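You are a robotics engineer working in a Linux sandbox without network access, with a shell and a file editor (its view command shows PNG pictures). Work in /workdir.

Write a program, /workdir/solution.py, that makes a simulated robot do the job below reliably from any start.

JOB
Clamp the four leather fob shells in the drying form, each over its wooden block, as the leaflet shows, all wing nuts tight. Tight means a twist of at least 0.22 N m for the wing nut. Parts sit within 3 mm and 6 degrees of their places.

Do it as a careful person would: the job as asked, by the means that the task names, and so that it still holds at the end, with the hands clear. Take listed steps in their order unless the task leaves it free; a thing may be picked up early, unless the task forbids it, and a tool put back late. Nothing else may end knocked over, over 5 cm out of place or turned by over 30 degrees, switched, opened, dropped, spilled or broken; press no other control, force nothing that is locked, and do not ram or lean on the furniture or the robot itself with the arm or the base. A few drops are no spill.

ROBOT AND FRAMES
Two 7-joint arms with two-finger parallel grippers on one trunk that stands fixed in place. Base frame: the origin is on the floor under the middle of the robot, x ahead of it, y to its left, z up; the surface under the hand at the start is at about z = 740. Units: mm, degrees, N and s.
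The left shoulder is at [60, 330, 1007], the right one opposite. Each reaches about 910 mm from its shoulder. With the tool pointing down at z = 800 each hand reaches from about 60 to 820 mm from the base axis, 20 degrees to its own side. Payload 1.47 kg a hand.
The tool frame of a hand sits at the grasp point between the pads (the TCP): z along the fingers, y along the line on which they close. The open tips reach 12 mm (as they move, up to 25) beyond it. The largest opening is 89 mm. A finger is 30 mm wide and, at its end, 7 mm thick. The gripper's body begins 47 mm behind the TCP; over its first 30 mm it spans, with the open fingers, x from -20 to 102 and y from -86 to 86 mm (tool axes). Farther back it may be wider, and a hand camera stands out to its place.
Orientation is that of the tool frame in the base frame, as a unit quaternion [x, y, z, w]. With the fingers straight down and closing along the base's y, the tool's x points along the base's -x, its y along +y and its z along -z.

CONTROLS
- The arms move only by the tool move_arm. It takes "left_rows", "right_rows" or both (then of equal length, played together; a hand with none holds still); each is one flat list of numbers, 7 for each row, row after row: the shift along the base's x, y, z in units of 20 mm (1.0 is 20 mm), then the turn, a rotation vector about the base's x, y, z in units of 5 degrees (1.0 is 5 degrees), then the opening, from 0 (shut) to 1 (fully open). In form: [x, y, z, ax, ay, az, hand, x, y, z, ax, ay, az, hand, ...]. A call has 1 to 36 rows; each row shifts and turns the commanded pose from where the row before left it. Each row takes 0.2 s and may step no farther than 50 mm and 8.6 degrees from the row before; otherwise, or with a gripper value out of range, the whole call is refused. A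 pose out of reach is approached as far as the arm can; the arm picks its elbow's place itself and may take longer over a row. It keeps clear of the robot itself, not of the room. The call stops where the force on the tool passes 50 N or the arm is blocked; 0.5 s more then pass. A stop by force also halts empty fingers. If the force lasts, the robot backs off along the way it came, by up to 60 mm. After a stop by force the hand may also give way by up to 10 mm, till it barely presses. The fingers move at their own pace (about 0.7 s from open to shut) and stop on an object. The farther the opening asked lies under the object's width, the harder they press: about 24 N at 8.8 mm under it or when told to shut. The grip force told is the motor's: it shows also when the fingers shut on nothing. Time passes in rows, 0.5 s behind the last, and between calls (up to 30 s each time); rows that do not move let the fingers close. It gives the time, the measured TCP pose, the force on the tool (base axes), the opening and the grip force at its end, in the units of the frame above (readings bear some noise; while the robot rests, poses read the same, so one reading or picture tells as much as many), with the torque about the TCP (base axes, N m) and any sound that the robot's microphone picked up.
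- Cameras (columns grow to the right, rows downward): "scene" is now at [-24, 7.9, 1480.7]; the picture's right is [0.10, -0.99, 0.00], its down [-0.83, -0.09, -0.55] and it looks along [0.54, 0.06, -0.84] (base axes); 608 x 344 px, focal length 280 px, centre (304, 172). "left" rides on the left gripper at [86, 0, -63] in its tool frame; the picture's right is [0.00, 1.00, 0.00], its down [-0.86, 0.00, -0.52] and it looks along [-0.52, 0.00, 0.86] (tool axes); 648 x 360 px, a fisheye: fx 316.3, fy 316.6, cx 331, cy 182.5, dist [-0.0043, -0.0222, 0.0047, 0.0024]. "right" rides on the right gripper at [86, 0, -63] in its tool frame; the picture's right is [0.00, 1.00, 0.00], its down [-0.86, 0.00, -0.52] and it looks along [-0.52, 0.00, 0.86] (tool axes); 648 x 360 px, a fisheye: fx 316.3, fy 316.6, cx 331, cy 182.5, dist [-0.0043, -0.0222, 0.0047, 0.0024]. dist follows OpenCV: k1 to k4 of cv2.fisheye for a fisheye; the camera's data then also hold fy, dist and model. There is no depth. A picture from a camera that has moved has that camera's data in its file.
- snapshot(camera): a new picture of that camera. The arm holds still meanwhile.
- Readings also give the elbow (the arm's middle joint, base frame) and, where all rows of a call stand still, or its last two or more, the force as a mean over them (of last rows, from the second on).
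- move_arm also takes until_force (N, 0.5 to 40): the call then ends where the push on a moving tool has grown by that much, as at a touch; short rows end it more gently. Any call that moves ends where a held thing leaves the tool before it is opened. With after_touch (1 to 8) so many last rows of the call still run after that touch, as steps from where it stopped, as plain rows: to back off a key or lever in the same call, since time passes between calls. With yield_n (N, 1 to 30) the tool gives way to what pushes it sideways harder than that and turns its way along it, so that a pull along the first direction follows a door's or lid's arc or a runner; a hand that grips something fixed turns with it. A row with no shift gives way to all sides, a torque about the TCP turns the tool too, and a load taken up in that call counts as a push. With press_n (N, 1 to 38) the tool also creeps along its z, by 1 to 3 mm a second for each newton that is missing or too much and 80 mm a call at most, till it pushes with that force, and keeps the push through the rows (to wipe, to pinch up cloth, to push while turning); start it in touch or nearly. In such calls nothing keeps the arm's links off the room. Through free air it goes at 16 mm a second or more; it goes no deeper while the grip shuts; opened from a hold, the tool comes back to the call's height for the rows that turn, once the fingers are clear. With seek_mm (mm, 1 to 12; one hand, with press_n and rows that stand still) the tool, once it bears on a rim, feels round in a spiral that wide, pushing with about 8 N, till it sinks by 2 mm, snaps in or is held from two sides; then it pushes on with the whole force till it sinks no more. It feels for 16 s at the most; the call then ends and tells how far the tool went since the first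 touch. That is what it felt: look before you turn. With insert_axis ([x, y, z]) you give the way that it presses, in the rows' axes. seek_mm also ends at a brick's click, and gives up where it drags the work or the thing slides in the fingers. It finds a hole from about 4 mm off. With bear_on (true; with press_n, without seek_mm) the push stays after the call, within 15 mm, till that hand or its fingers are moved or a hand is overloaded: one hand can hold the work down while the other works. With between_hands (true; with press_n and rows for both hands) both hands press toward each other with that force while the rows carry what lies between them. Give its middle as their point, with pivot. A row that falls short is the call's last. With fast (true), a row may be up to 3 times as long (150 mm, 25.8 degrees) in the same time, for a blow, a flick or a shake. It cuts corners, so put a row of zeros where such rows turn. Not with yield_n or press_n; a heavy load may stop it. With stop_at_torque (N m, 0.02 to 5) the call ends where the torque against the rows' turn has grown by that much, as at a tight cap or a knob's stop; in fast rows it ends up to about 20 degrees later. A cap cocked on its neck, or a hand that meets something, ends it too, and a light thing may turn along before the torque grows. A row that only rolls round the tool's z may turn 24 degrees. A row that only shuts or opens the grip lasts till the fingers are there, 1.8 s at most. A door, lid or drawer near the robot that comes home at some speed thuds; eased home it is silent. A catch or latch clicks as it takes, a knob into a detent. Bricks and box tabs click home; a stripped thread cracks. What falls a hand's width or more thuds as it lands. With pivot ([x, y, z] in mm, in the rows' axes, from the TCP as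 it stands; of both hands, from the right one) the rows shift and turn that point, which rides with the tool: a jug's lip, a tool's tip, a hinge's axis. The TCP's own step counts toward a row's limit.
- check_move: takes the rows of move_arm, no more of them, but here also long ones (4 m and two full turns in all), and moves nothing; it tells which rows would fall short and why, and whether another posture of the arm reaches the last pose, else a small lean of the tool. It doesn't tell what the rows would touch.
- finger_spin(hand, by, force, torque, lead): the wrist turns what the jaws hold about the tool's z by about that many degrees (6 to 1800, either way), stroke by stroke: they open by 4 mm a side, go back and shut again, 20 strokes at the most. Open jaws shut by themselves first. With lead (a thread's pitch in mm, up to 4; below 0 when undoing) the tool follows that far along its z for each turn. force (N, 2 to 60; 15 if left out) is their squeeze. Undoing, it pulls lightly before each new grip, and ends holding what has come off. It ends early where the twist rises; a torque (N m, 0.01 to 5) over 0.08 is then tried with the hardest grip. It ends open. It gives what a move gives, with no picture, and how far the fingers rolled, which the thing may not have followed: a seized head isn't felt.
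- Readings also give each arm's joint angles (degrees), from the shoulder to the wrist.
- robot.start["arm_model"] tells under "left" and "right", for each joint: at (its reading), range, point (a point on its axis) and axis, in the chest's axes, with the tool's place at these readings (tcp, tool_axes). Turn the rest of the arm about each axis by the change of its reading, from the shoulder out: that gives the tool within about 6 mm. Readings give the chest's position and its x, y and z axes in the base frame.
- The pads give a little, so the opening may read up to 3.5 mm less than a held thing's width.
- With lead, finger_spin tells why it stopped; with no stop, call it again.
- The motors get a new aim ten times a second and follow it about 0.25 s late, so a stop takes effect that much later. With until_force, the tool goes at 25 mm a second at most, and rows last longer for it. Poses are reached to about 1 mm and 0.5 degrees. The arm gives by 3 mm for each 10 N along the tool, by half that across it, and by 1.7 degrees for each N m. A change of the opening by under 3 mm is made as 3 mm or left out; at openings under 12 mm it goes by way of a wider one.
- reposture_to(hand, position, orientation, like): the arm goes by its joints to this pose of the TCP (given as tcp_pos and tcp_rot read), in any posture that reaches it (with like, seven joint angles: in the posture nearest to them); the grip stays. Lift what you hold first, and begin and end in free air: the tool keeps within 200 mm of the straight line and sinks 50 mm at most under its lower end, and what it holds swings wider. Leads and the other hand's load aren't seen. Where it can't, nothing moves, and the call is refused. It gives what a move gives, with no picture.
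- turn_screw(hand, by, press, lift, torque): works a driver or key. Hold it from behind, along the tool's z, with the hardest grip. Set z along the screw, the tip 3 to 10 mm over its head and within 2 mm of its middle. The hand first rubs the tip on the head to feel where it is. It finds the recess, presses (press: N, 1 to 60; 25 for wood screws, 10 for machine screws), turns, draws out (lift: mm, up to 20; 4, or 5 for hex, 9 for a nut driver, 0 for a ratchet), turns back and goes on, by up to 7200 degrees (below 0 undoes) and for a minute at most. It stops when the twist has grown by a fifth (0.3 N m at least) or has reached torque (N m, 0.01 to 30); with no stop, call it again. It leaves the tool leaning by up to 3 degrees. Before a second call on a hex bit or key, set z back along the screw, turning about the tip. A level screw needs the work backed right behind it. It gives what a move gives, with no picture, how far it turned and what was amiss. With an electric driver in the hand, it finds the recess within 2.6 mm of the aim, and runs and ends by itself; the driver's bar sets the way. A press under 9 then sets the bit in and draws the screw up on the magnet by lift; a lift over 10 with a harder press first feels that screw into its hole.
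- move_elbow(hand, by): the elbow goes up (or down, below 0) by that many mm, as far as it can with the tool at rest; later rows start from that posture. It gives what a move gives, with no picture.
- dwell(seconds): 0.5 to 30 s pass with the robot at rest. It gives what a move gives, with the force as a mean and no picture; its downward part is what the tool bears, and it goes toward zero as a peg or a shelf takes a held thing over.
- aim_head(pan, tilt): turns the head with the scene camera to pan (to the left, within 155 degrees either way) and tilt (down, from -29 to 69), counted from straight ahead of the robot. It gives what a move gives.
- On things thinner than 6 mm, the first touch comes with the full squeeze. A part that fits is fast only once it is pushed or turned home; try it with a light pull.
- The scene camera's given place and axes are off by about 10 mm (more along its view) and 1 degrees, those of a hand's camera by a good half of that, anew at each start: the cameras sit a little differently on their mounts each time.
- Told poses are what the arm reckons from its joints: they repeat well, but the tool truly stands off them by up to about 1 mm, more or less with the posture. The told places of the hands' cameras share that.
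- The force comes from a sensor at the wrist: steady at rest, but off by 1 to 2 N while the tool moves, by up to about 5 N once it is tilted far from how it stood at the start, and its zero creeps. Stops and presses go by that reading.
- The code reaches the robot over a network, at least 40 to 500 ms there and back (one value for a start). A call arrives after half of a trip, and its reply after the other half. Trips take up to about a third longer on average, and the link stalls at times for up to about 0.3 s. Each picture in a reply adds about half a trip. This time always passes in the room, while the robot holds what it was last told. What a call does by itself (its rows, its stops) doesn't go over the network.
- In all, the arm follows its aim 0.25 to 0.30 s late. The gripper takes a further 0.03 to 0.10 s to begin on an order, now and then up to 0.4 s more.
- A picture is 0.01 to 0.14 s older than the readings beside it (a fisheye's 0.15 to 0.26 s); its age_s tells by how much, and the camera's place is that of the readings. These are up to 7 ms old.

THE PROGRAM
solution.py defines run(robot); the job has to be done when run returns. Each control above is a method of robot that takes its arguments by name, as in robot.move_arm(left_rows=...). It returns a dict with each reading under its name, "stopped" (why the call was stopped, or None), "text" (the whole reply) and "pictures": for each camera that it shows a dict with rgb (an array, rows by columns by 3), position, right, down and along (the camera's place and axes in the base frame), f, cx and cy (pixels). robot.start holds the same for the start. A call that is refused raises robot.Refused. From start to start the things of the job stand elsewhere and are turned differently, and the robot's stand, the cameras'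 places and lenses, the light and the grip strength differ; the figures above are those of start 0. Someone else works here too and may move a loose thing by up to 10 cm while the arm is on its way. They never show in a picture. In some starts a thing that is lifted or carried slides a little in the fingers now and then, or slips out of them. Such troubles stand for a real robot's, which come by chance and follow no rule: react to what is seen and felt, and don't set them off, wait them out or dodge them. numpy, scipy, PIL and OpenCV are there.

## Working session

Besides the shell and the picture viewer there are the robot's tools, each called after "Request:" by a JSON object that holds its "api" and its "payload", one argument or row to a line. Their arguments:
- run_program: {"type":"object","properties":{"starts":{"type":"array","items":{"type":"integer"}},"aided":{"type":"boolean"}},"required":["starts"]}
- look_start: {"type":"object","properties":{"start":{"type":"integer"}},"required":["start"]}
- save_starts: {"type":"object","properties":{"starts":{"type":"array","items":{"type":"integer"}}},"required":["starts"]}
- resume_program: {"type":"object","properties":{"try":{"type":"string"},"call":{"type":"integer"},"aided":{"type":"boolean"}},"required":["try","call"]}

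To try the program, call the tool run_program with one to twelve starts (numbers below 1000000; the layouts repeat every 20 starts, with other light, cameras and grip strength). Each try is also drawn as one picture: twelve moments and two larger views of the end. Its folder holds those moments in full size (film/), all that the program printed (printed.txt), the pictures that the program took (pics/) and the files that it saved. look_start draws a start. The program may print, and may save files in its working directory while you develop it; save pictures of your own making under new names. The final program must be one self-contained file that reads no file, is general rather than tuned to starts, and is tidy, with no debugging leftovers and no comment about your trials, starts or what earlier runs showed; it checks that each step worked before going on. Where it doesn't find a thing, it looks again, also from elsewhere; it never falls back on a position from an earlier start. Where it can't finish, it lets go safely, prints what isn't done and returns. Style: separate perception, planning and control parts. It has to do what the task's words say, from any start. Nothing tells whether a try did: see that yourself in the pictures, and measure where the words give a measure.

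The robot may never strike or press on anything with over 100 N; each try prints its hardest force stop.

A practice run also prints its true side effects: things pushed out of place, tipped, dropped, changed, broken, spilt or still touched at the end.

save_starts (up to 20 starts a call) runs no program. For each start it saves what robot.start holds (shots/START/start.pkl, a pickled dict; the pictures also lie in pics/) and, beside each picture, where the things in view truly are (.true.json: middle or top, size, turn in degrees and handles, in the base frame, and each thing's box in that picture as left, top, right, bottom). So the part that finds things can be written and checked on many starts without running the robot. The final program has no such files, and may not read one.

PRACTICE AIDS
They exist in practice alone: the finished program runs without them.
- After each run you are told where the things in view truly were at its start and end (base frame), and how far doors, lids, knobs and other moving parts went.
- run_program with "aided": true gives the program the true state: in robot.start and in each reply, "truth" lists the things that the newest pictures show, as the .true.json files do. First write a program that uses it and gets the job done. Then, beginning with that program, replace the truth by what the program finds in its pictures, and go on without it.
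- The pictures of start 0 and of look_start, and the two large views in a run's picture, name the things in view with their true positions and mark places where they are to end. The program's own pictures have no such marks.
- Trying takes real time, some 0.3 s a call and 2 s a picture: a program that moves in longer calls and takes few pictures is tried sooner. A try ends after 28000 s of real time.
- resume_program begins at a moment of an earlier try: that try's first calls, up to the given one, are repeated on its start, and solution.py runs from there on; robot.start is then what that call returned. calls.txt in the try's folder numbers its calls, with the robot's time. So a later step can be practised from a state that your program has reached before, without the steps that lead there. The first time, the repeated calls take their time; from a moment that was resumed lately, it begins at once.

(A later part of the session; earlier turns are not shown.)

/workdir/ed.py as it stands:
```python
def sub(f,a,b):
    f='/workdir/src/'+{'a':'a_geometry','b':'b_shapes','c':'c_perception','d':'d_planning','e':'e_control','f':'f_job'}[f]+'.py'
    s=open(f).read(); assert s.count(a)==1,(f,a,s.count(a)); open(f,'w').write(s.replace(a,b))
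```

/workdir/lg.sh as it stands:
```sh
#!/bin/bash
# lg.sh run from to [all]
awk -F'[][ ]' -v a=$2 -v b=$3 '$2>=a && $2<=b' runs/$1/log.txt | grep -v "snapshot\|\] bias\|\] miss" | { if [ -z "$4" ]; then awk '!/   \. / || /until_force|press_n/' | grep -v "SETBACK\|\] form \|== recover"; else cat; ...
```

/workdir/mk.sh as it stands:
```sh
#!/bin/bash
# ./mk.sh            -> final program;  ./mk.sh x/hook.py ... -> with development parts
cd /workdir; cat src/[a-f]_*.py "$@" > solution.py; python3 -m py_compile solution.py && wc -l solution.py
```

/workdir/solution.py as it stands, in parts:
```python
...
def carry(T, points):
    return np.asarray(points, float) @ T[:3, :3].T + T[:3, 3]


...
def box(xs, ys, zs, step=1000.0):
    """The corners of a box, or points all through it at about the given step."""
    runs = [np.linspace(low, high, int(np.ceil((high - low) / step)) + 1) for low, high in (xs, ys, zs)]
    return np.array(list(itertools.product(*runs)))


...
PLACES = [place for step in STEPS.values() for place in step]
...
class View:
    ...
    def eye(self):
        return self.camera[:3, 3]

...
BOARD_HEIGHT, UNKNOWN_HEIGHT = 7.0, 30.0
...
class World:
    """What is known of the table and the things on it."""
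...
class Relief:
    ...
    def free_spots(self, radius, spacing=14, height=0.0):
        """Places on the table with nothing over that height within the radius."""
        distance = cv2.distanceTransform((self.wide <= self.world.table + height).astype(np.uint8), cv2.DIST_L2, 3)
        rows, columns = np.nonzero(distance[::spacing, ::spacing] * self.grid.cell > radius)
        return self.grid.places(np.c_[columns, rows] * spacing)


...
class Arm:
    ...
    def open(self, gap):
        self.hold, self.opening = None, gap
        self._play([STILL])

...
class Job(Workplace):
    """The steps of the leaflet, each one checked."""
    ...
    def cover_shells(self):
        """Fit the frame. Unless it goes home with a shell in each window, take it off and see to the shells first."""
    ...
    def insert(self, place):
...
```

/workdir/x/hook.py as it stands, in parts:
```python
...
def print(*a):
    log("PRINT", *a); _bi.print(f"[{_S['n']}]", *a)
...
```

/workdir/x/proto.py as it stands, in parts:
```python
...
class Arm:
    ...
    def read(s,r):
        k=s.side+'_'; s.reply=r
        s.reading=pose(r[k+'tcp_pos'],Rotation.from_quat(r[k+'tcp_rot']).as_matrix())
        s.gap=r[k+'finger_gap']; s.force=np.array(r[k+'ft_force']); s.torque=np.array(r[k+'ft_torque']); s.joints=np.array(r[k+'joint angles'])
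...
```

View /workdir/v/b.png

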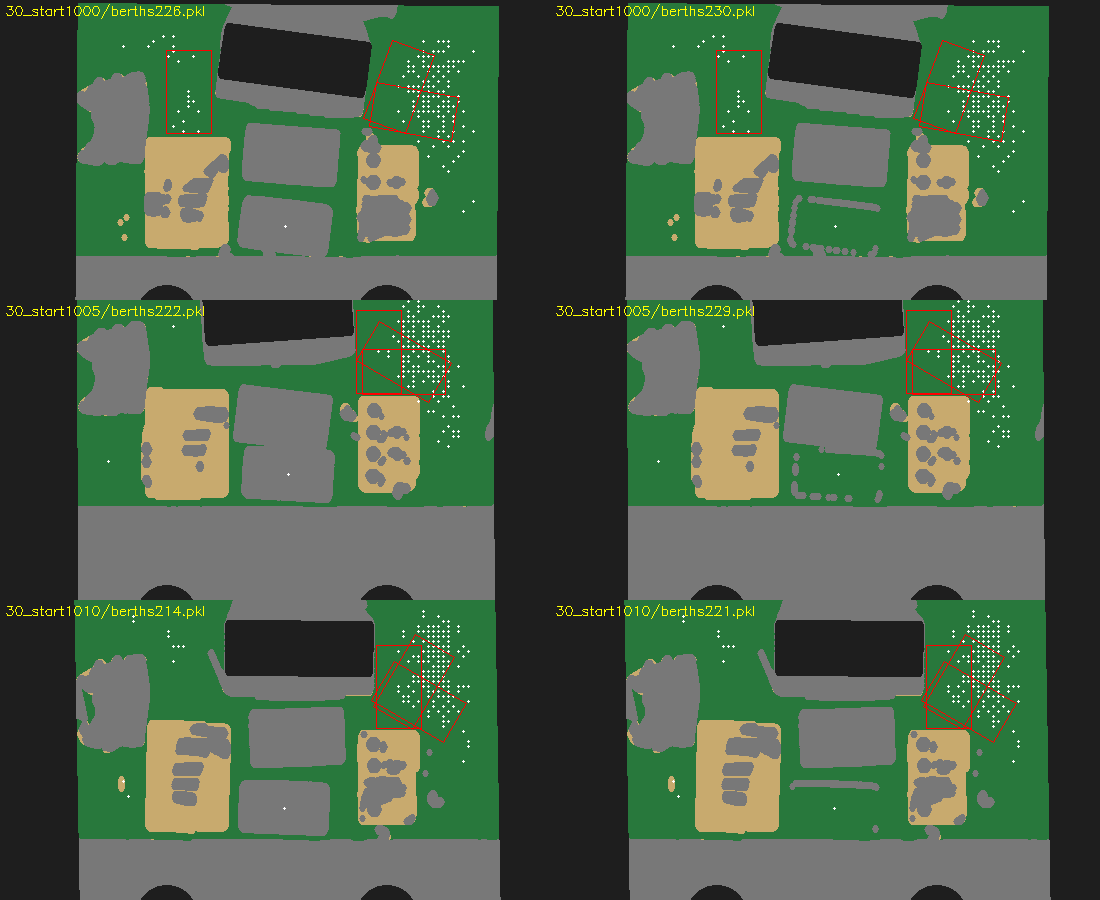

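```bash
cd /workdir && python3 - <<'E'
from ed import sub
sub('d','world, underside = relief.world, box((-125, 125), (-67, 67), (0, 0), 8)','world, footprint = relief.world, box((-135, 135), (-77, 77), (0, 0), 8)')
sub('d','relief.free_spots(67, 5, BOARD_HEIGHT)','relief.free_spots(77, 5, BOARD_HEIGHT)')
sub('d','carry(T, underside)','carry(T, footprint)')
E
./mk.sh x/hook.py x/frames.py && cat > t106.py <<'E'
# dry run of the wrapped job methods, so that a logger fault shows before a batch is spent on it
import os,sys; os.makedirs('/tmp/dry',exist_ok=True); os.chdir('/tmp/dry'); sys.path.insert(0,'/workdir')
import solution as S, numpy as np, types
j=S.Job.__new__(S.Job); j.world=S.World(); j.world.base=np.eye(4)
for p in S.PLACES[:9]: j.world.fitted[p]=p.pose
j.locate_form=lambda: 'view'; j.confirm=lambda p,v: True
S.fills_window=lambda *a: True
print(j.cover_shells(), open('log.txt').read())
E
python3 t106.py
```

```text
2541 solution.py
None [0 0] == complete real 0
[0 0] == install frame [0. 0.] real 0
```

Request:
{"api": "run_program", "payload": {
  "starts": [1000,1001,1002,1003,1004,1005,1006,1007,1008,1009,1010,1011],
  "aided": true
}}

```text
start 1000: the program ran to its end; ended at 632 s after 351 calls; force stops 0; side effects: none; picture: runs/031_start1000/film.png
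truly, at the start (base frame, mm): drying form base middle [544.0, -43.0, 762.0], turned -95.0 degrees; oval form block middle [400.0, 147.0, 751.0], turned 6.0 degrees; square form block middle [275.0, 201.0, 752.0], turned 122.0 degrees; square form block middle [466.0, 210.0, 753.0], turned -88.0 degrees; oval form block middle [531.0, 177.0, 753.0], turned -36.0 degrees; oval leather shell middle [466.0, 325.0, 755.0], turned 90.0 degrees; square leather shell middle [722.0, 248.0, 749.0], turned 117.0 degrees; square leather shell middle [393.0, 325.0, 755.0], turned -90.0 degrees; oval leather shell middle [325.0, 430.0, 749.0], turned -92.0 degrees; clamp frame middle [330.0, -26.0, 759.0], turned -97.0 degrees; brass washer middle [334.0, -290.0, 756.0], turned 90.0 degrees; brass washer middle [398.0, -290.0, 756.0], turned 90.0 degrees; brass washer middle [462.0, -290.0, 756.0], turned 90.0 degrees; brass washer middle [526.0, -290.0, 756.0], turned 90.0 degrees; wing nut middle [415.0, -462.0, 748.0], turned 164.0 degrees; wing nut middle [398.0, -360.0, 757.0], turned 82.0 degrees
truly, at the end (base frame, mm): drying form base middle [544.0, -43.0, 762.0], turned -95.0 degrees; oval leather shell middle [581.0, -2.0, 765.0], turned 86.0 degrees; square leather shell middle [574.0, -91.0, 765.0], turned 85.0 degrees; square leather shell middle [514.0, 5.0, 765.0], turned -94.0 degrees; oval leather shell middle [506.0, -86.0, 765.0], turned -94.0 degrees; clamp frame middle [543.0, -43.0, 778.0], turned -95.0 degrees; brass washer middle [334.0, -290.0, 756.0], turned 90.0 degrees; brass washer middle [398.0, -290.0, 756.0], turned 90.0 degrees; brass washer middle [462.0, -290.0, 756.0], turned 90.0 degrees; brass washer middle [526.0, -290.0, 756.0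], turned 90.0 degrees; wing nut middle [415.0, -462.0, 748.0], turned 164.0 degrees; wing nut middle [398.0, -360.0, 757.0], turned 82.0 degrees; wing nut middle [462.0, -360.0, 757.0], turned 94.0 degrees; wing nut middle [578.0, -281.0, 748.0], turned 147.0 degrees; fob shell board middle [430.0, 270.0, 743.0], turned -90.0 degrees; wing nut board middle [430.0, -330.0, 748.0], turned -90.0 degrees
[251] Going back a step, as a window of the frame shows no shell.
[324] Trying again, as the form was not seen.
[349] Stopping, as the test is over.
[351] Not done: 4 of 4 washers not fitted.
[351] Not done: 4 of 4 wing nuts not fitted.
[351] Not done: 4 of 4 wing nuts not tightened.

start 1001: the program ran to its end; ended at 585 s after 335 calls; force stops 0; side effects: none; picture: runs/031_start1001/film.png
truly, at the start (base frame, mm): drying form base middle [480.0, -104.0, 762.0], turned -86.0 degrees; oval form block middle [343.0, 160.0, 753.0], turned 84.0 degrees; square form block middle [280.0, 101.0, 752.0], turned -82.0 degrees; square form block middle [420.0, 121.0, 753.0], turned 32.0 degrees; oval form block middle [538.0, 115.0, 752.0], turned 178.0 degrees; oval leather shell middle [416.0, 275.0, 755.0], turned 90.0 degrees; square leather shell middle [489.0, 275.0, 755.0], turned -90.0 degrees; square leather shell middle [343.0, 275.0, 755.0], turned -90.0 degrees; oval leather shell middle [269.0, 241.0, 755.0], turned 91.0 degrees; clamp frame middle [285.0, -88.0, 759.0], turned -94.0 degrees; brass washer middle [284.0, -340.0, 756.0], turned 90.0 degrees; brass washer middle [348.0, -340.0, 756.0], turned 90.0 degrees; brass washer middle [412.0, -340.0, 756.0], turned 90.0 degrees; brass washer middle [476.0, -340.0, 756.0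], turned 90.0 degrees; wing nut middle [396.0, -518.0, 748.0], turned -151.0 degrees; wing nut middle [348.0, -410.0, 757.0], turned 82.0 degrees
truly, at the end (base frame, mm): drying form base middle [480.0, -104.0, 762.0], turned -86.0 degrees; oval leather shell middle [449.0, -152.0, 765.0], turned -85.0 degrees; square leather shell middle [517.0, -145.0, 765.0], turned -86.0 degrees; square leather shell middle [442.0, -62.0, 765.0], turned -85.0 degrees; oval leather shell middle [510.0, -56.0, 765.0], turned 94.0 degrees; clamp frame middle [479.0, -103.0, 778.0], turned -86.0 degrees; brass washer middle [284.0, -340.0, 756.0], turned 90.0 degrees; brass washer middle [348.0, -340.0, 756.0], turned 90.0 degrees; brass washer middle [412.0, -340.0, 756.0], turned 90.0 degrees; brass washer middle [476.0, -340.0, 756.0], turned 90.0 degrees; wing nut middle [396.0, -518.0, 748.0], turned -151.0 degrees; wing nut middle [348.0, -410.0, 757.0], turned 82.0 degrees; wing nut middle [412.0, -410.0, 757.0], turned 94.0 degrees; wing nut middle [560.0, -418.0, 748.0], turned -5.0 degrees; wing nut board middle [380.0, -380.0, 748.0], turned -90.0 degrees; fob shell board middle [380.0, 220.0, 743.0], turned -90.0 degrees
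[240] Going back a step, as a window of the frame shows no shell.
[333] Stopping, as the test is over.
[335] Not done: 4 of 4 washers not fitted.
[335] Not done: 4 of 4 wing nuts not fitted.
[335] Not done: 4 of 4 wing nuts not tightened.

start 1002: the program ran to its end; ended at 549 s after 263 calls; force stops 0; side effects: none; picture: runs/031_start1002/film.png
truly, at the start (base frame, mm): drying form base middle [476.0, 31.0, 762.0], turned -84.0 degrees; oval form block middle [398.0, 295.0, 753.0], turned 99.0 degrees; square form block middle [233.0, 320.0, 753.0], turned -124.0 degrees; square form block middle [332.0, 242.0, 751.0], turned 169.0 degrees; oval form block middle [488.0, 246.0, 752.0], turned 114.0 degrees; oval leather shell middle [416.0, 425.0, 755.0], turned 90.0 degrees; square leather shell middle [514.0, 446.0, 755.0], turned 95.0 degrees; square leather shell middle [343.0, 425.0, 755.0], turned -90.0 degrees; oval leather shell middle [270.0, 425.0, 755.0], turned -90.0 degrees; clamp frame middle [288.0, 44.0, 759.0], turned -83.0 degrees; brass washer middle [284.0, -190.0, 756.0], turned 90.0 degrees; brass washer middle [348.0, -190.0, 756.0], turned 90.0 degrees; brass washer middle [412.0, -190.0, 756.0], turned 90.0 degrees; brass washer middle [476.0, -190.0, 756.0], turned 90.0 degrees; wing nut middle [488.0, -271.0, 754.0], turned 75.0 degrees; wing nut middle [348.0, -260.0, 757.0], turned 82.0 degrees
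truly, at the end (base frame, mm): drying form base middle [476.0, 31.0, 762.0], turned -84.0 degrees; oval leather shell middle [506.0, 79.0, 765.0], turned 94.0 degrees; square leather shell middle [438.0, 72.0, 765.0], turned 95.0 degrees; square leather shell middle [515.0, -10.0, 765.0], turned -84.0 degrees; oval leather shell middle [447.0, -18.0, 765.0], turned -84.0 degrees; clamp frame middle [476.0, 31.0, 778.0], turned -84.0 degrees; brass washer middle [284.0, -190.0, 756.0], turned 90.0 degrees; brass washer middle [348.0, -190.0, 756.0], turned 90.0 degrees; brass washer middle [412.0, -190.0, 756.0], turned 90.0 degrees; brass washer middle [476.0, -190.0, 756.0], turned 90.0 degrees; wing nut middle [488.0, -271.0, 754.0], turned 75.0 degrees; wing nut middle [348.0, -260.0, 757.0], turned 82.0 degrees; wing nut middle [412.0, -260.0, 757.0], turned 94.0 degrees; wing nut middle [390.0, -345.0, 748.0], turned -120.0 degrees; fob shell board middle [380.0, 370.0, 743.0], turned -90.0 degrees; wing nut board middle [380.0, -230.0, 748.0], turned -90.0 degrees
[231] Trying again, as the test let the frame fall.
[261] Stopping, as the test is over.
[263] Not done: 4 of 4 washers not fitted.
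[263] Not done: 4 of 4 wing nuts not fitted.
[263] Not done: 4 of 4 wing nuts not tightened.

start 1003: the program ran to its end; ended at 680 s after 349 calls; force stops 0; side effects: none; picture: runs/031_start1003/film.png
truly, at the start (base frame, mm): drying form base middle [590.0, 52.0, 762.0], turned -89.0 degrees; oval form block middle [458.0, 236.0, 751.0], turned 171.0 degrees; square form block middle [424.0, 319.0, 753.0], turned -20.0 degrees; square form block middle [525.0, 306.0, 753.0], turned -85.0 degrees; oval form block middle [593.0, 283.0, 753.0], turned 152.0 degrees; oval leather shell middle [519.0, 421.0, 755.0], turned 93.0 degrees; square leather shell middle [715.0, 415.0, 749.0], turned 8.0 degrees; square leather shell middle [446.0, 417.0, 755.0], turned -87.0 degrees; oval leather shell middle [373.0, 413.0, 755.0], turned -87.0 degrees; clamp frame middle [381.0, 60.0, 759.0], turned -84.0 degrees; brass washer middle [384.0, -190.0, 756.0], turned 90.0 degrees; brass washer middle [448.0, -190.0, 756.0], turned 90.0 degrees; brass washer middle [512.0, -190.0, 756.0], turned 90.0 degrees; brass washer middle [576.0, -190.0, 756.0], turned 90.0 degrees; wing nut middle [439.0, -343.0, 748.0], turned -121.0 degrees; wing nut middle [448.0, -260.0, 757.0], turned 82.0 degrees
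truly, at the end (base frame, mm): drying form base middle [590.0, 52.0, 762.0], turned -89.0 degrees; oval leather shell middle [623.0, 99.0, 765.0], turned 91.0 degrees; square leather shell middle [625.0, 7.0, 765.0], turned -89.0 degrees; square leather shell middle [556.0, 97.0, 765.0], turned -89.0 degrees; oval leather shell middle [557.0, 7.0, 765.0], turned -90.0 degrees; clamp frame middle [590.0, 52.0, 778.0], turned -89.0 degrees; brass washer middle [384.0, -190.0, 756.0], turned 90.0 degrees; brass washer middle [448.0, -190.0, 756.0], turned 90.0 degrees; brass washer middle [512.0, -190.0, 756.0], turned 90.0 degrees; brass washer middle [576.0, -190.0, 756.0], turned 90.0 degrees; wing nut middle [439.0, -343.0, 748.0], turned -121.0 degrees; wing nut middle [448.0, -260.0, 757.0], turned 82.0 degrees; wing nut middle [512.0, -260.0, 757.0], turned 94.0 degrees; wing nut middle [661.0, -306.0, 748.0], turned -9.0 degrees; wing nut board middle [480.0, -230.0, 748.0], turned -90.0 degrees; fob shell board middle [485.0, 364.0, 743.0], turned -87.0 degrees
[222] Trying again, as the test let the frame fall.
[260] Trying again, as the form was not seen.
[277] Trying again, as the frame slipped out of the fingers.
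[347] Stopping, as the test is over.
[349] Not done: 4 of 4 washers not fitted.
[349] Not done: 4 of 4 wing nuts not fitted.
[349] Not done: 4 of 4 wing nuts not tightened.

start 1004: the program ran to its end; ended at 526 s after 263 calls; force stops 0; side effects: none; picture: runs/031_start1004/film.png
truly, at the start (base frame, mm): drying form base middle [629.0, 103.0, 762.0], turned -94.0 degrees; oval form block middle [560.0, 289.0, 750.0], turned -180.0 degrees; square form block middle [577.0, 389.0, 753.0], turned -44.0 degrees; square form block middle [502.0, 336.0, 753.0], turned 90.0 degrees; oval form block middle [657.0, 392.0, 753.0], turned 68.0 degrees; oval leather shell middle [566.0, 475.0, 755.0], turned 90.0 degrees; square leather shell middle [708.0, 494.0, 752.0], turned 12.0 degrees; square leather shell middle [494.0, 475.0, 755.0], turned -90.0 degrees; oval leather shell middle [579.0, 635.0, 749.0], turned 74.0 degrees; clamp frame middle [431.0, 96.0, 759.0], turned -93.0 degrees; brass washer middle [434.0, -140.0, 756.0], turned 90.0 degrees; brass washer middle [498.0, -140.0, 756.0], turned 90.0 degrees; brass washer middle [562.0, -140.0, 756.0], turned 90.0 degrees; brass washer middle [626.0, -140.0, 756.0], turned 90.0 degrees; wing nut middle [450.0, -299.0, 748.0], turned 63.0 degrees; wing nut middle [498.0, -210.0, 757.0], turned 82.0 degrees
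truly, at the end (base frame, mm): drying form base middle [629.0, 103.0, 762.0], turned -94.0 degrees; oval leather shell middle [592.0, 60.0, 765.0], turned -95.0 degrees; square leather shell middle [600.0, 149.0, 765.0], turned -95.0 degrees; square leather shell middle [660.0, 55.0, 765.0], turned -94.0 degrees; oval leather shell middle [668.0, 144.0, 765.0], turned 86.0 degrees; clamp frame middle [630.0, 103.0, 778.0], turned 86.0 degrees; brass washer middle [434.0, -140.0, 756.0], turned 90.0 degrees; brass washer middle [498.0, -140.0, 756.0], turned 90.0 degrees; brass washer middle [562.0, -140.0, 756.0], turned 90.0 degrees; brass washer middle [626.0, -140.0, 756.0], turned 90.0 degrees; wing nut middle [450.0, -299.0, 748.0], turned 63.0 degrees; wing nut middle [498.0, -210.0, 757.0], turned 82.0 degrees; wing nut middle [562.0, -210.0, 757.0], turned 94.0 degrees; wing nut middle [430.0, -208.0, 754.0], turned -178.0 degrees; fob shell board middle [530.0, 419.0, 743.0], turned -90.0 degrees; wing nut board middle [530.0, -180.0, 748.0], turned -90.0 degrees
[235] Trying again, as the form was not seen.
[261] Stopping, as the test is over.
[263] Not done: 4 of 4 washers not fitted.
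[263] Not done: 4 of 4 wing nuts not fitted.
[263] Not done: 4 of 4 wing nuts not tightened.

start 1005: the program ran to its end; ended at 771 s after 348 calls; force stops 0; side effects: none; picture: runs/031_start1005/film.png
truly, at the start (base frame, mm): drying form base middle [679.0, -20.0, 762.0], turned -97.0 degrees; oval form block middle [551.0, 196.0, 753.0], turned 34.0 degrees; square form block middle [452.0, 142.0, 751.0], turned 143.0 degrees; square form block middle [634.0, 181.0, 753.0], turned -149.0 degrees; oval form block middle [721.0, 226.0, 753.0], turned 34.0 degrees; oval leather shell middle [616.0, 325.0, 755.0], turned 90.0 degrees; square leather shell middle [728.0, 322.0, 755.0], turned -75.0 degrees; square leather shell middle [543.0, 325.0, 755.0], turned -90.0 degrees; oval leather shell middle [428.0, 339.0, 754.0], turned 35.0 degrees; clamp frame middle [488.0, -33.0, 759.0], turned -94.0 degrees; brass washer middle [484.0, -290.0, 756.0], turned 90.0 degrees; brass washer middle [548.0, -290.0, 756.0], turned 90.0 degrees; brass washer middle [612.0, -290.0, 756.0], turned 90.0 degrees; brass washer middle [676.0, -290.0, 756.0], turned 90.0 degrees; wing nut middle [438.0, -370.0, 747.0], turned -55.0 degrees; wing nut middle [548.0, -360.0, 757.0], turned 82.0 degrees
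truly, at the end (base frame, mm): drying form base middle [655.0, -17.0, 762.0], turned -97.0 degrees; square form block middle [684.0, -66.0, 763.0], turned -97.0 degrees; oval leather shell middle [616.0, -58.0, 765.0], turned -98.0 degrees; square leather shell middle [684.0, -66.0, 765.0], turned -97.0 degrees; square leather shell middle [627.0, 32.0, 765.0], turned -96.0 degrees; oval leather shell middle [694.0, 23.0, 765.0], turned 83.0 degrees; clamp frame middle [654.0, -17.0, 778.0], turned -97.0 degrees; brass washer middle [484.0, -290.0, 756.0], turned 90.0 degrees; brass washer middle [548.0, -290.0, 756.0], turned 90.0 degrees; brass washer middle [612.0, -290.0, 756.0], turned 90.0 degrees; brass washer middle [676.0, -290.0, 756.0], turned 90.0 degrees; wing nut middle [438.0, -370.0, 747.0], turned -55.0 degrees; wing nut middle [548.0, -360.0, 757.0], turned 82.0 degrees; wing nut middle [612.0, -360.0, 757.0], turned 94.0 degrees; wing nut middle [669.0, -210.0, 748.0], turned 42.0 degrees; fob shell board middle [580.0, 270.0, 743.0], turned -90.0 degrees
[190] Trying again, as the oval shell slipped out of the fingers.
[286] Going back a step, as a window of the frame shows no shell.
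[346] Stopping, as the test is over.
[348] Not done: 4 of 4 washers not fitted.
[348] Not done: 4 of 4 wing nuts not fitted.
[348] Not done: 4 of 4 wing nuts not tightened.

start 1006: the program ran to its end; ended at 721 s after 344 calls; force stops 0; side effects: none; picture: runs/031_start1006/film.png
truly, at the start (base frame, mm): drying form base middle [513.0, 63.0, 762.0], turned -87.0 degrees; oval form block middle [387.0, 285.0, 753.0], turned -166.0 degrees; square form block middle [586.0, 325.0, 752.0], turned -78.0 degrees; square form block middle [466.0, 310.0, 753.0], turned -88.0 degrees; oval form block middle [618.0, 250.0, 747.0], turned 96.0 degrees; oval leather shell middle [466.0, 425.0, 755.0], turned 90.0 degrees; square leather shell middle [595.0, 416.0, 753.0], turned 93.0 degrees; square leather shell middle [393.0, 425.0, 755.0], turned -90.0 degrees; oval leather shell middle [266.0, 459.0, 753.0], turned -136.0 degrees; clamp frame middle [324.0, 70.0, 759.0], turned -94.0 degrees; brass washer middle [334.0, -190.0, 756.0], turned 90.0 degrees; brass washer middle [398.0, -190.0, 756.0], turned 90.0 degrees; brass washer middle [462.0, -190.0, 756.0], turned 90.0 degrees; brass washer middle [526.0, -190.0, 756.0], turned 90.0 degrees; wing nut middle [513.0, -292.0, 754.0], turned 30.0 degrees; wing nut middle [398.0, -260.0, 757.0], turned 82.0 degrees
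truly, at the end (base frame, mm): drying form base middle [513.0, 63.0, 762.0], turned -87.0 degrees; oval leather shell middle [546.0, 110.0, 765.0], turned 93.0 degrees; square leather shell middle [550.0, 19.0, 765.0], turned 92.0 degrees; square leather shell middle [477.0, 106.0, 765.0], turned -87.0 degrees; oval leather shell middle [482.0, 17.0, 765.0], turned -86.0 degrees; clamp frame middle [514.0, 63.0, 778.0], turned -87.0 degrees; brass washer middle [334.0, -190.0, 756.0], turned 90.0 degrees; brass washer middle [398.0, -190.0, 756.0], turned 90.0 degrees; brass washer middle [462.0, -190.0, 756.0], turned 90.0 degrees; brass washer middle [526.0, -190.0, 756.0], turned 90.0 degrees; wing nut middle [513.0, -292.0, 754.0], turned 30.0 degrees; wing nut middle [398.0, -260.0, 757.0], turned 82.0 degrees; wing nut middle [462.0, -260.0, 757.0], turned 94.0 degrees; wing nut middle [478.0, -109.0, 748.0], turned 108.0 degrees; fob shell board middle [430.0, 370.0, 743.0], turned -90.0 degrees; wing nut board middle [430.0, -230.0, 748.0], turned -90.0 degrees
[237] Going back a step, as a window of the frame shows no shell.
[342] Stopping, as the test is over.
[344] Not done: 4 of 4 washers not fitted.
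[344] Not done: 4 of 4 wing nuts not fitted.
[344] Not done: 4 of 4 wing nuts not tightened.

start 1007: the program ran to its end; ended at 652 s after 351 calls; force stops 0; side effects: none; picture: runs/031_start1007/film.png
truly, at the start (base frame, mm): drying form base middle [591.0, 46.0, 762.0], turned -95.0 degrees; oval form block middle [446.0, 270.0, 753.0], turned -113.0 degrees; square form block middle [332.0, 222.0, 747.0], turned 166.0 degrees; square form block middle [503.0, 260.0, 753.0], turned 92.0 degrees; oval form block middle [762.0, 386.0, 747.0], turned -58.0 degrees; oval leather shell middle [517.0, 425.0, 755.0], turned 90.0 degrees; square leather shell middle [635.0, 299.0, 754.0], turned 110.0 degrees; square leather shell middle [444.0, 425.0, 755.0], turned -90.0 degrees; oval leather shell middle [324.0, 423.0, 754.0], turned 46.0 degrees; clamp frame middle [399.0, 54.0, 759.0], turned -87.0 degrees; brass washer middle [384.0, -190.0, 756.0], turned 90.0 degrees; brass washer middle [448.0, -190.0, 756.0], turned 90.0 degrees; brass washer middle [512.0, -190.0, 756.0], turned 90.0 degrees; brass washer middle [576.0, -190.0, 756.0], turned 90.0 degrees; wing nut middle [330.0, -160.0, 748.0], turned 8.0 degrees; wing nut middle [448.0, -260.0, 757.0], turned 82.0 degrees
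truly, at the end (base frame, mm): drying form base middle [591.0, 46.0, 762.0], turned -95.0 degrees; oval leather shell middle [629.0, 87.0, 765.0], turned 84.0 degrees; square leather shell middle [621.0, -3.0, 765.0], turned 85.0 degrees; square leather shell middle [562.0, 94.0, 765.0], turned -95.0 degrees; oval leather shell middle [553.0, 5.0, 765.0], turned -95.0 degrees; clamp frame middle [592.0, 46.0, 778.0], turned -95.0 degrees; brass washer middle [384.0, -190.0, 756.0], turned 90.0 degrees; brass washer middle [448.0, -190.0, 756.0], turned 90.0 degrees; brass washer middle [512.0, -190.0, 756.0], turned 90.0 degrees; brass washer middle [576.0, -190.0, 756.0], turned 90.0 degrees; wing nut middle [330.0, -160.0, 748.0], turned 8.0 degrees; wing nut middle [448.0, -260.0, 757.0], turned 82.0 degrees; wing nut middle [512.0, -260.0, 757.0], turned 94.0 degrees; wing nut middle [672.0, -351.0, 748.0], turned -78.0 degrees; fob shell board middle [480.0, 370.0, 743.0], turned -90.0 degrees; wing nut board middle [480.0, -230.0, 748.0], turned -90.0 degrees
[64] Trying again, as the fingers closed to 0 mm, not 57 mm.
[159] Trying again, as the oval shell slipped out of the fingers.
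[260] Trying again, as the test let the frame fall.
[349] Stopping, as the test is over.
[351] Not done: 4 of 4 washers not fitted.
[351] Not done: 4 of 4 wing nuts not fitted.
[351] Not done: 4 of 4 wing nuts not tightened.

start 1008: the program ran to its end; ended at 460 s after 251 calls; force stops 0; side effects: none; picture: runs/031_start1008/film.png
truly, at the start (base frame, mm): drying form base middle [592.0, 70.0, 762.0], turned -97.0 degrees; oval form block middle [444.0, 299.0, 753.0], turned 83.0 degrees; square form block middle [387.0, 236.0, 751.0], turned -22.0 degrees; square form block middle [530.0, 259.0, 753.0], turned 77.0 degrees; oval form block middle [637.0, 305.0, 752.0], turned 45.0 degrees; oval leather shell middle [518.0, 413.0, 755.0], turned 89.0 degrees; square leather shell middle [591.0, 413.0, 755.0], turned -91.0 degrees; square leather shell middle [445.0, 414.0, 755.0], turned -91.0 degrees; oval leather shell middle [322.0, 435.0, 753.0], turned 79.0 degrees; clamp frame middle [375.0, 68.0, 759.0], turned -94.0 degrees; brass washer middle [379.0, -197.0, 756.0], turned 92.0 degrees; brass washer middle [443.0, -195.0, 756.0], turned 92.0 degrees; brass washer middle [507.0, -193.0, 756.0], turned 92.0 degrees; brass washer middle [571.0, -191.0, 756.0], turned 92.0 degrees; wing nut middle [388.0, -119.0, 748.0], turned -71.0 degrees; wing nut middle [445.0, -265.0, 757.0], turned 84.0 degrees
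truly, at the end (base frame, mm): drying form base middle [592.0, 70.0, 762.0], turned -97.0 degrees; oval leather shell middle [553.0, 30.0, 765.0], turned -96.0 degrees; square leather shell middle [620.0, 22.0, 765.0], turned -96.0 degrees; square leather shell middle [563.0, 119.0, 765.0], turned -97.0 degrees; oval leather shell middle [630.0, 111.0, 765.0], turned 84.0 degrees; clamp frame middle [591.0, 71.0, 778.0], turned -97.0 degrees; brass washer middle [379.0, -197.0, 756.0], turned 92.0 degrees; brass washer middle [443.0, -195.0, 756.0], turned 92.0 degrees; brass washer middle [507.0, -193.0, 756.0], turned 92.0 degrees; brass washer middle [571.0, -191.0, 756.0], turned 92.0 degrees; wing nut middle [388.0, -119.0, 748.0], turned -71.0 degrees; wing nut middle [445.0, -265.0, 757.0], turned 84.0 degrees; wing nut middle [509.0, -263.0, 757.0], turned 96.0 degrees; wing nut middle [627.0, -98.0, 748.0], turned 8.0 degrees; fob shell board middle [481.0, 359.0, 743.0], turned -91.0 degrees; wing nut board middle [476.0, -234.0, 748.0], turned -88.0 degrees
[217] Trying again, as the test let the frame fall.
[249] Stopping, as the test is over.
[251] Not done: 4 of 4 washers not fitted.
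[251] Not done: 4 of 4 wing nuts not fitted.
[251] Not done: 4 of 4 wing nuts not tightened.

start 1009: the program ran to its end; ended at 457 s after 280 calls; force stops 0; side effects: none; picture: runs/031_start1009/film.png
truly, at the start (base frame, mm): drying form base middle [543.0, 68.0, 762.0], turned -84.0 degrees; oval form block middle [382.0, 246.0, 752.0], turned -82.0 degrees; square form block middle [301.0, 278.0, 753.0], turned 174.0 degrees; square form block middle [478.0, 290.0, 753.0], turned 2.0 degrees; oval form block middle [568.0, 261.0, 753.0], turned 101.0 degrees; oval leather shell middle [466.0, 425.0, 755.0], turned 90.0 degrees; square leather shell middle [645.0, 369.0, 749.0], turned 62.0 degrees; square leather shell middle [393.0, 425.0, 755.0], turned -90.0 degrees; oval leather shell middle [293.0, 384.0, 755.0], turned 41.0 degrees; clamp frame middle [331.0, 48.0, 759.0], turned -89.0 degrees; brass washer middle [334.0, -190.0, 756.0], turned 90.0 degrees; brass washer middle [398.0, -190.0, 756.0], turned 90.0 degrees; brass washer middle [462.0, -190.0, 756.0], turned 90.0 degrees; brass washer middle [526.0, -190.0, 756.0], turned 90.0 degrees; wing nut middle [391.0, -370.0, 748.0], turned -118.0 degrees; wing nut middle [398.0, -260.0, 757.0], turned 82.0 degrees
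truly, at the end (base frame, mm): drying form base middle [543.0, 68.0, 762.0], turned -84.0 degrees; oval leather shell middle [514.0, 20.0, 765.0], turned -83.0 degrees; square leather shell middle [581.0, 26.0, 765.0], turned -85.0 degrees; square leather shell middle [505.0, 109.0, 765.0], turned -84.0 degrees; oval leather shell middle [572.0, 115.0, 765.0], turned 96.0 degrees; clamp frame middle [544.0, 67.0, 778.0], turned -84.0 degrees; brass washer middle [334.0, -190.0, 756.0], turned 90.0 degrees; brass washer middle [398.0, -190.0, 756.0], turned 90.0 degrees; brass washer middle [462.0, -190.0, 756.0], turned 90.0 degrees; brass washer middle [526.0, -190.0, 756.0], turned 90.0 degrees; wing nut middle [391.0, -370.0, 748.0], turned -118.0 degrees; wing nut middle [398.0, -260.0, 757.0], turned 82.0 degrees; wing nut middle [462.0, -260.0, 757.0], turned 94.0 degrees; wing nut middle [340.0, -113.0, 748.0], turned 81.0 degrees; fob shell board middle [430.0, 370.0, 743.0], turned -90.0 degrees; wing nut board middle [430.0, -230.0, 748.0], turned -90.0 degrees
[247] Trying again, as the form was not seen.
[278] Stopping, as the test is over.
[280] Not done: 4 of 4 washers not fitted.
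[280] Not done: 4 of 4 wing nuts not fitted.
[280] Not done: 4 of 4 wing nuts not tightened.

start 1010: the program ran to its end; ended at 664 s after 319 calls; force stops 0; side effects: none; picture: runs/031_start1010/film.png
truly, at the start (base frame, mm): drying form base middle [598.0, -59.0, 762.0], turned -88.0 degrees; oval form block middle [439.0, 158.0, 753.0], turned -40.0 degrees; square form block middle [454.0, 446.0, 747.0], turned 4.0 degrees; square form block middle [514.0, 206.0, 753.0], turned -89.0 degrees; oval form block middle [629.0, 153.0, 752.0], turned -84.0 degrees; oval leather shell middle [516.0, 322.0, 755.0], turned 89.0 degrees; square leather shell middle [613.0, 333.0, 755.0], turned -53.0 degrees; square leather shell middle [443.0, 323.0, 755.0], turned -91.0 degrees; oval leather shell middle [317.0, 258.0, 753.0], turned 50.0 degrees; clamp frame middle [385.0, -21.0, 759.0], turned -92.0 degrees; brass washer middle [384.0, -290.0, 756.0], turned 90.0 degrees; brass washer middle [448.0, -290.0, 756.0], turned 90.0 degrees; brass washer middle [512.0, -290.0, 756.0], turned 90.0 degrees; brass washer middle [576.0, -290.0, 756.0], turned 90.0 degrees; wing nut middle [307.0, -316.0, 748.0], turned -164.0 degrees; wing nut middle [448.0, -360.0, 757.0], turned 82.0 degrees
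truly, at the end (base frame, mm): drying form base middle [598.0, -59.0, 762.0], turned -88.0 degrees; oval leather shell middle [631.0, -13.0, 765.0], turned 92.0 degrees; square leather shell middle [633.0, -103.0, 765.0], turned 93.0 degrees; square leather shell middle [563.0, -16.0, 765.0], turned -88.0 degrees; oval leather shell middle [566.0, -107.0, 765.0], turned -88.0 degrees; clamp frame middle [598.0, -60.0, 778.0], turned 92.0 degrees; brass washer middle [384.0, -290.0, 756.0], turned 90.0 degrees; brass washer middle [448.0, -290.0, 756.0], turned 90.0 degrees; brass washer middle [512.0, -290.0, 756.0], turned 90.0 degrees; brass washer middle [576.0, -290.0, 756.0], turned 90.0 degrees; wing nut middle [307.0, -316.0, 748.0], turned -164.0 degrees; wing nut middle [448.0, -360.0, 757.0], turned 82.0 degrees; wing nut middle [512.0, -360.0, 757.0], turned 94.0 degrees; wing nut middle [410.0, -472.0, 748.0], turned 44.0 degrees; fob shell board middle [478.0, 267.0, 743.0], turned -91.0 degrees; wing nut board middle [480.0, -330.0, 748.0], turned -90.0 degrees
[260] Going back a step, as a window of the frame shows no shell.
[317] Stopping, as the test is over.
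[319] Not done: 4 of 4 washers not fitted.
[319] Not done: 4 of 4 wing nuts not fitted.
[319] Not done: 4 of 4 wing nuts not tightened.

start 1011: the program ran to its end; ended at 547 s after 260 calls; force stops 0; side effects: none; picture: runs/031_start1011/film.png
truly, at the start (base frame, mm): drying form base middle [471.0, 45.0, 762.0], turned -94.0 degrees; oval form block middle [345.0, 283.0, 753.0], turned 179.0 degrees; square form block middle [259.0, 334.0, 753.0], turned -82.0 degrees; square form block middle [414.0, 296.0, 753.0], turned -91.0 degrees; oval form block middle [674.0, 378.0, 747.0], turned -69.0 degrees; oval leather shell middle [419.0, 411.0, 755.0], turned 87.0 degrees; square leather shell middle [540.0, 319.0, 753.0], turned 175.0 degrees; square leather shell middle [347.0, 414.0, 755.0], turned -93.0 degrees; oval leather shell middle [246.0, 490.0, 753.0], turned 106.0 degrees; clamp frame middle [298.0, 84.0, 759.0], turned -88.0 degrees; brass washer middle [284.0, -190.0, 756.0], turned 90.0 degrees; brass washer middle [348.0, -190.0, 756.0], turned 90.0 degrees; brass washer middle [412.0, -190.0, 756.0], turned 90.0 degrees; brass washer middle [476.0, -190.0, 756.0], turned 90.0 degrees; wing nut middle [272.0, -92.0, 748.0], turned 0.0 degrees; wing nut middle [348.0, -260.0, 757.0], turned 82.0 degrees
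truly, at the end (base frame, mm): drying form base middle [471.0, 45.0, 762.0], turned -94.0 degrees; oval leather shell middle [509.0, 87.0, 765.0], turned 87.0 degrees; square leather shell middle [502.0, -3.0, 765.0], turned -94.0 degrees; square leather shell middle [441.0, 92.0, 765.0], turned -94.0 degrees; oval leather shell middle [434.0, 3.0, 765.0], turned -93.0 degrees; clamp frame middle [471.0, 46.0, 778.0], turned -94.0 degrees; brass washer middle [284.0, -190.0, 756.0], turned 90.0 degrees; brass washer middle [348.0, -190.0, 756.0], turned 90.0 degrees; brass washer middle [412.0, -190.0, 756.0], turned 90.0 degrees; brass washer middle [476.0, -190.0, 756.0], turned 90.0 degrees; wing nut middle [272.0, -92.0, 748.0], turned 0.0 degrees; wing nut middle [348.0, -260.0, 757.0], turned 82.0 degrees; wing nut middle [412.0, -260.0, 757.0], turned 94.0 degrees; wing nut middle [353.0, -126.0, 748.0], turned -104.0 degrees; fob shell board middle [380.0, 358.0, 743.0], turned -93.0 degrees; wing nut board middle [380.0, -230.0, 748.0], turned -90.0 degrees
[229] Trying again, as the form was not seen.
[258] Stopping, as the test is over.
[260] Not done: 4 of 4 washers not fitted.
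[260] Not done: 4 of 4 wing nuts not fitted.
[260] Not done: 4 of 4 wing nuts not tightened.
```

```bash
cd /workdir; W=170 ./lg.sh 031_start1000 306 350 | grep -v "spot\|== survey"; echo; echo ======1003; W=170 ./lg.sh 031_start1003 216 347 | grep -v "== survey\|spot $"
```

```text
[308 531] held [ 0.7 -0.1 -0. 0.4 0.1 -0. ] q0.95 d0.80 v0.54 [455.8 -41.9 824.6] TRUE clamp frame [454.0, -43.0, 825.0] yaw -95.0 tilt 1
[310 534] . move_arm r 12 {'until_force': 2.5} [542.7 -42.4 830.8] tw 54.6 ln 0.5 gap 22.0 F [-0.1, 0.0, -2.4] TOUCH
[311 535] . move_arm r 2 {'press_n': 6} [543.6 -41.8 830.6] tw 54.6 ln 0.5 gap 22.0 F [-1.1, -1.6, 5.7] 
[312 552] . move_arm r 2 {'press_n': 6, 'seek_mm': 3} [540.7 -40.4 827.7] tw 50.2 ln 0.7 gap 22.0 F [0.7, -1.7, 2.9] the right tool went since the first touch=[-2.7, 1.4,
[313 552] . move_arm r 11 {'until_force': 2.5} [540.3 -39.6 827.7] tw 50.1 ln 0.7 gap 22.0 F [-0.2, -0.4, -1.2] TOUCH
[314 553] . move_arm r 2 {'press_n': 6} [541.1 -39. 827.6] tw 50.1 ln 0.6 gap 22.0 F [-1.6, -1.4, 4.4] 
[315 570] . move_arm r 2 {'press_n': 6, 'seek_mm': 3} [543.7 -39.3 824.7] tw 50.4 ln 0.6 gap 21.6 F [-0.6, -0.2, 3.5] the right tool went since the first touch=[2.7, -0.4
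[316 571] . move_arm r 10 {'until_force': 2.5} [544. -39.5 824.7] tw 50.9 ln 0.6 gap 21.6 F [-0.7, -0.5, 0.8] TOUCH
[317 572] . move_arm r 2 {'press_n': 6} [544.2 -39.1 824.7] tw 50.9 ln 0.6 gap 21.6 F [-1.3, -0.7, 3.4] 
[318 589] . move_arm r 2 {'press_n': 6, 'seek_mm': 3} [546.3 -38.4 821.7] tw 53.4 ln 0.7 gap 21.6 F [-0.9, 0.6, 2.9] the right tool went since the first touch=[2.0, 0.6, 
[319 589] held [-1.1 -0. -3.7 -0. 0.2 1.9] q0.95 d0.80 v0.53 [547.3 -38.9 804. ] TRUE clamp frame [546.0, -40.0, 804.0] yaw -98.0 tilt 0
[319 589] lower False [ 3.1 2.7 26.1 -0.1 -0. -3.3]
[324 595] PRINT Trying again, as the form was not seen.
[325 597] == put_down frame [0. 0.]
[325 597] berths 132 ['1.8 [360. -35.] 80', '1.9 [360. -80.] 90', '2.1 [345. -95.] 80']
[327 602] . move_arm r 6 {'until_force': 3} [359.4 -34.8 779.9] tw 37.4 ln 0.8 gap 21.6 F [-0.3, -0.2, -2.2] TOUCH
[331 606] == examine frame [0. 0.]
[331 606] grasp right [360.3 -35.2 780.9] tw 36 ln 0 cr 0.0 w 21.0/37 cost 1.8 det 0
[335 610] identify frame c[360.3 -35.2 759.8] yaw 80.2 tilt 0.0 q1.00 d1.00 v1.00 -> frame c[360.2 -35.1 759. ] yaw 77.8 tilt 0.1 q0.96 d0.80 v1.00 TRUE clamp frame [359.
[335 610] grasp right [360.2 -35.1 780.2] tw 33 ln 0 cr 0.0 w 21.0/37 cost 1.7 det 0
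[335 610] == take
[337 615] . move_arm r 11 {'until_force': 5} [359.7 -35.6 780.6] tw 33.3 ln 0.1 gap 36.8 F [0.1, 0.1, 0.0] 
[339 617] == insert frame [0. 0.]
[341 619] held [-0.3 -0.1 0.1 0.4 -0.1 0. ] q0.95 d0.80 v0.54 [454.3 -42.6 823.7] TRUE clamp frame [453.0, -44.0, 824.0] yaw -95.0 tilt 1
[343 624] . move_arm r 11 {'until_force': 2.5} [543.1 -42.4 799.3] tw 55.3 ln 0.2 gap 21.6 F [-0.1, -0.1, -2.3] TOUCH
[344 624] held [-0. 0.1 -0. -0.2 0.1 0.3] q0.95 d0.80 v0.53 [544.3 -42.2 777.6] TRUE clamp frame [543.0, -43.0, 778.0] yaw -94.0 tilt 0
[344 624] lower True [-0.3 0.1 -0.1 -0.1 0. 0. ]
[347 627] home True frame [-0. -0. -0. 0.2 -0.1 0. ] m0.90 TRUE clamp frame [543.0, -43.0, 778.0] yaw -95.0 tilt 0
[349 628] home True frame [ 0.1 0. -0.2 -0.2 -0. -0. ] m0.80 TRUE clamp frame [543.0, -43.0, 778.0] yaw -95.0 tilt 0
[349 628] window True d0.00
[349 628] window True d0.00
[349 628] window True d0.00
[349 628] window True d0.00
[349 628] PRINT Stopping, as the test is over.
[349 628] == withdraw

======1003
[217 396] held [-0.5 -0.1 0.4 -0.1 0. 0.3] q0.95 d0.80 v0.50 [502.6 53.3 823.2] TRUE clamp frame [502.0, 53.0, 822.0] yaw -90.0 tilt 0
[220 400] INJECT half
[222 403] PRINT Trying again, as the test let the frame fall.
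[231 419] spot frame [461. 70. 769.] t8 m0.88
[231 419] spot frame [461. 70. 769.] t8 m0.87
[231 419] == examine frame [0. 0.]
[231 419] grasp right [457.9 69.8 789.9] tw 47 ln 8 cr 0.0 w 21.0/37 cost 4.8 det 0
[238 434] identify frame c[460.9 69.9 769. ] yaw 91.9 tilt 8.1 q0.96 d0.80 v0.77 -> frame c[460.9 70.6 768.4] yaw 92.3 tilt 8.3 q0.97 d0.80 v1.00 TRUE clamp frame [460.0,
[238 434] grasp right [457.8 70.5 789.3] tw 47 ln 8 cr 0.0 w 21.0/37 cost 0.9 det 0
[238 434] == take
[240 440] . move_arm r 12 {'until_force': 5} [457.1 70.2 788.9] tw 47.1 ln 8.4 gap 36.8 F [-0.1, -0.1, 0.3] 
[242 442] == insert frame [0. 0.]
[244 444] held [ 0.3 -0.1 0. 0.2 0.1 0.1] q0.94 d0.80 v0.53 [500.9 52.6 824.4] TRUE clamp frame [500.0, 52.0, 824.0] yaw -90.0 tilt 0
[246 448] . move_arm r 12 {'until_force': 2.5} [589.6 52.7 830.4] tw 55.0 ln 0.2 gap 22.1 F [0.0, 0.3, -1.9] TOUCH
[247 449] . move_arm r 2 {'press_n': 6} [590.5 53.2 830.2] tw 55.0 ln 0.1 gap 22.1 F [-1.4, -1.0, 4.7] 
[248 466] . move_arm r 2 {'press_n': 6, 'seek_mm': 3} [590.9 56.1 827. ] tw 52.0 ln 0.2 gap 21.8 F [0.0, 0.0, 3.6] the right tool went since the first touch=[0.5, 2.8, -3
[249 467] . move_arm r 11 {'until_force': 2.5} [590.7 55.9 826.9] tw 51.7 ln 0.2 gap 21.8 F [-0.1, 0.1, -0.4] TOUCH
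[250 468] . move_arm r 2 {'press_n': 6} [591. 56. 826.9] tw 51.2 ln 0.1 gap 21.8 F [-0.5, -0.2, 2.9] 
[251 485] . move_arm r 2 {'press_n': 6, 'seek_mm': 3} [591.6 57.4 824.7] tw 54.9 ln 0.2 gap 21.8 F [-0.6, -1.0, 3.9] the right tool went since the first touch=[0.5, 1.5, 
[252 486] . move_arm r 10 {'until_force': 2.5} [591.2 57.3 824.7] tw 54.7 ln 0.2 gap 21.8 F [0.0, -0.3, -0.3] TOUCH
[253 487] . move_arm r 2 {'press_n': 6} [591.8 57.6 824.7] tw 54.1 ln 0.2 gap 21.8 F [-0.3, -0.3, 2.4] 
[254 504] . move_arm r 2 {'press_n': 6, 'seek_mm': 3} [592.5 59.2 822.3] tw 57.8 ln 0.2 gap 21.8 F [-1.3, -0.6, 4.7] the right tool went since the first touch=[0.7, 1.5, 
[255 504] held [-1.6 0. -2.6 -0. 0. 10.8] q0.92 d0.80 v0.52 [593.3 57.6 803.9] TRUE clamp frame [593.0, 57.0, 804.0] yaw -97.0 tilt 0
[255 504] lower False [ 2.9 5. 26.4 -0. -0.1 -7.8]
[260 511] PRINT Trying again, as the form was not seen.
[261 513] == put_down frame [0. 0.]
[261 513] berths 150 ['3.9 [ 825. -260.] 20', '4.1 [ 855. -260.] 30', '4.2 [ 870. -260.] 10']
[264 520] . move_arm r 6 {'until_force': 3} [ 661.4 -424.7 781.7] tw 19.7 ln 0.4 gap 21.8 F [0.1, -0.3, -1.8] TOUCH
[268 526] == examine frame [0. 0.]
[268 526] grasp right [ 660. -425. 780.8] tw 9 ln 0 cr 0.0 w 21.0/37 cost 5.5 det 0
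[272 531] identify frame c[ 660. -425. 759.7] yaw -0.2 tilt 0.0 q1.00 d1.00 v1.00 -> frame c[ 660.3 -424.3 759. ] yaw 0.4 tilt 0.1 q0.93 d0.80 v1.00 TRUE clamp frame [659
[272 531] grasp right [ 660.2 -424.3 780.2] tw 9 ln 0 cr 0.0 w 21.0/37 cost 5.7 det 0
[272 531] == take
[274 538] . move_arm r 11 {'until_force': 5} [ 659.3 -424.9 779.6] tw 9.6 ln 0.1 gap 36.8 F [-0.1, -0.3, 0.5] 
[276 540] == insert frame [0. 0.]
[277 542] PRINT Trying again, as the frame slipped out of the fingers.
[282 550] spot frame [ 626. -327. 768.] t5 m0.56
[327 642] == examine frame [0. 0.]
[327 642] grasp right [ 625.3 -328.6 788.9] tw 17 ln 5 cr 0.0 w 21.0/37 cost 4.4 det 0
[333 652] identify frame c[ 625.9 -326.9 767.9] yaw 17.1 tilt 5.0 q0.61 d0.80 v0.82 -> frame c[ 625.5 -327.2 771.6] yaw 16.9 tilt 5.3 q0.93 d0.80 v1.00 TRUE clamp frame [
[333 652] grasp right [ 624.2 -328.6 792.7] tw 17 ln 5 cr 0.0 w 21.0/37 cost 0.6 det 0
[333 652] == take
[335 658] . move_arm r 11 {'until_force': 5} [ 623.8 -329.3 792.1] tw 17.1 ln 5.3 gap 36.8 F [-0.4, -0.3, 0.2] 
[337 660] == insert frame [0. 0.]
[339 665] held [-0.5 0. 0.1 0.1 -0.3 -0. ] q0.95 d0.80 v0.52 [500.1 51.3 822.7] TRUE clamp frame [499.0, 51.0, 823.0] yaw -90.0 tilt 0
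[341 670] . move_arm r 12 {'until_force': 2.5} [590. 52.8 797.8] tw 55.3 ln 0.2 gap 21.8 F [-0.2, -0.2, -1.7] TOUCH
[342 670] held [-0. -0. -0.1 0.1 0. 0. ] q0.94 d0.80 v0.52 [590.7 52.4 777.7] TRUE clamp frame [590.0, 52.0, 778.0] yaw -89.0 tilt 0
[342 670] lower True [ 0.2 -0.5 0.1 -0.1 0. 0.2]
[345 673] home True frame [ 0. 0. -0.1 -0. -0. 0. ] m0.89 TRUE clamp frame [590.0, 52.0, 778.0] yaw -89.0 tilt 0
[347 675] home True frame [ 0. -0. -0.1 0. -0.1 0. ] m0.83 TRUE clamp frame [590.0, 52.0, 778.0] yaw -89.0 tilt 0
[347 675] window True d0.00
[347 675] window True d0.00
[347 675] window True d0.00
[347 675] window True d0.00
[347 675] PRINT Stopping, as the test is over.
[347 675] == withdraw
```

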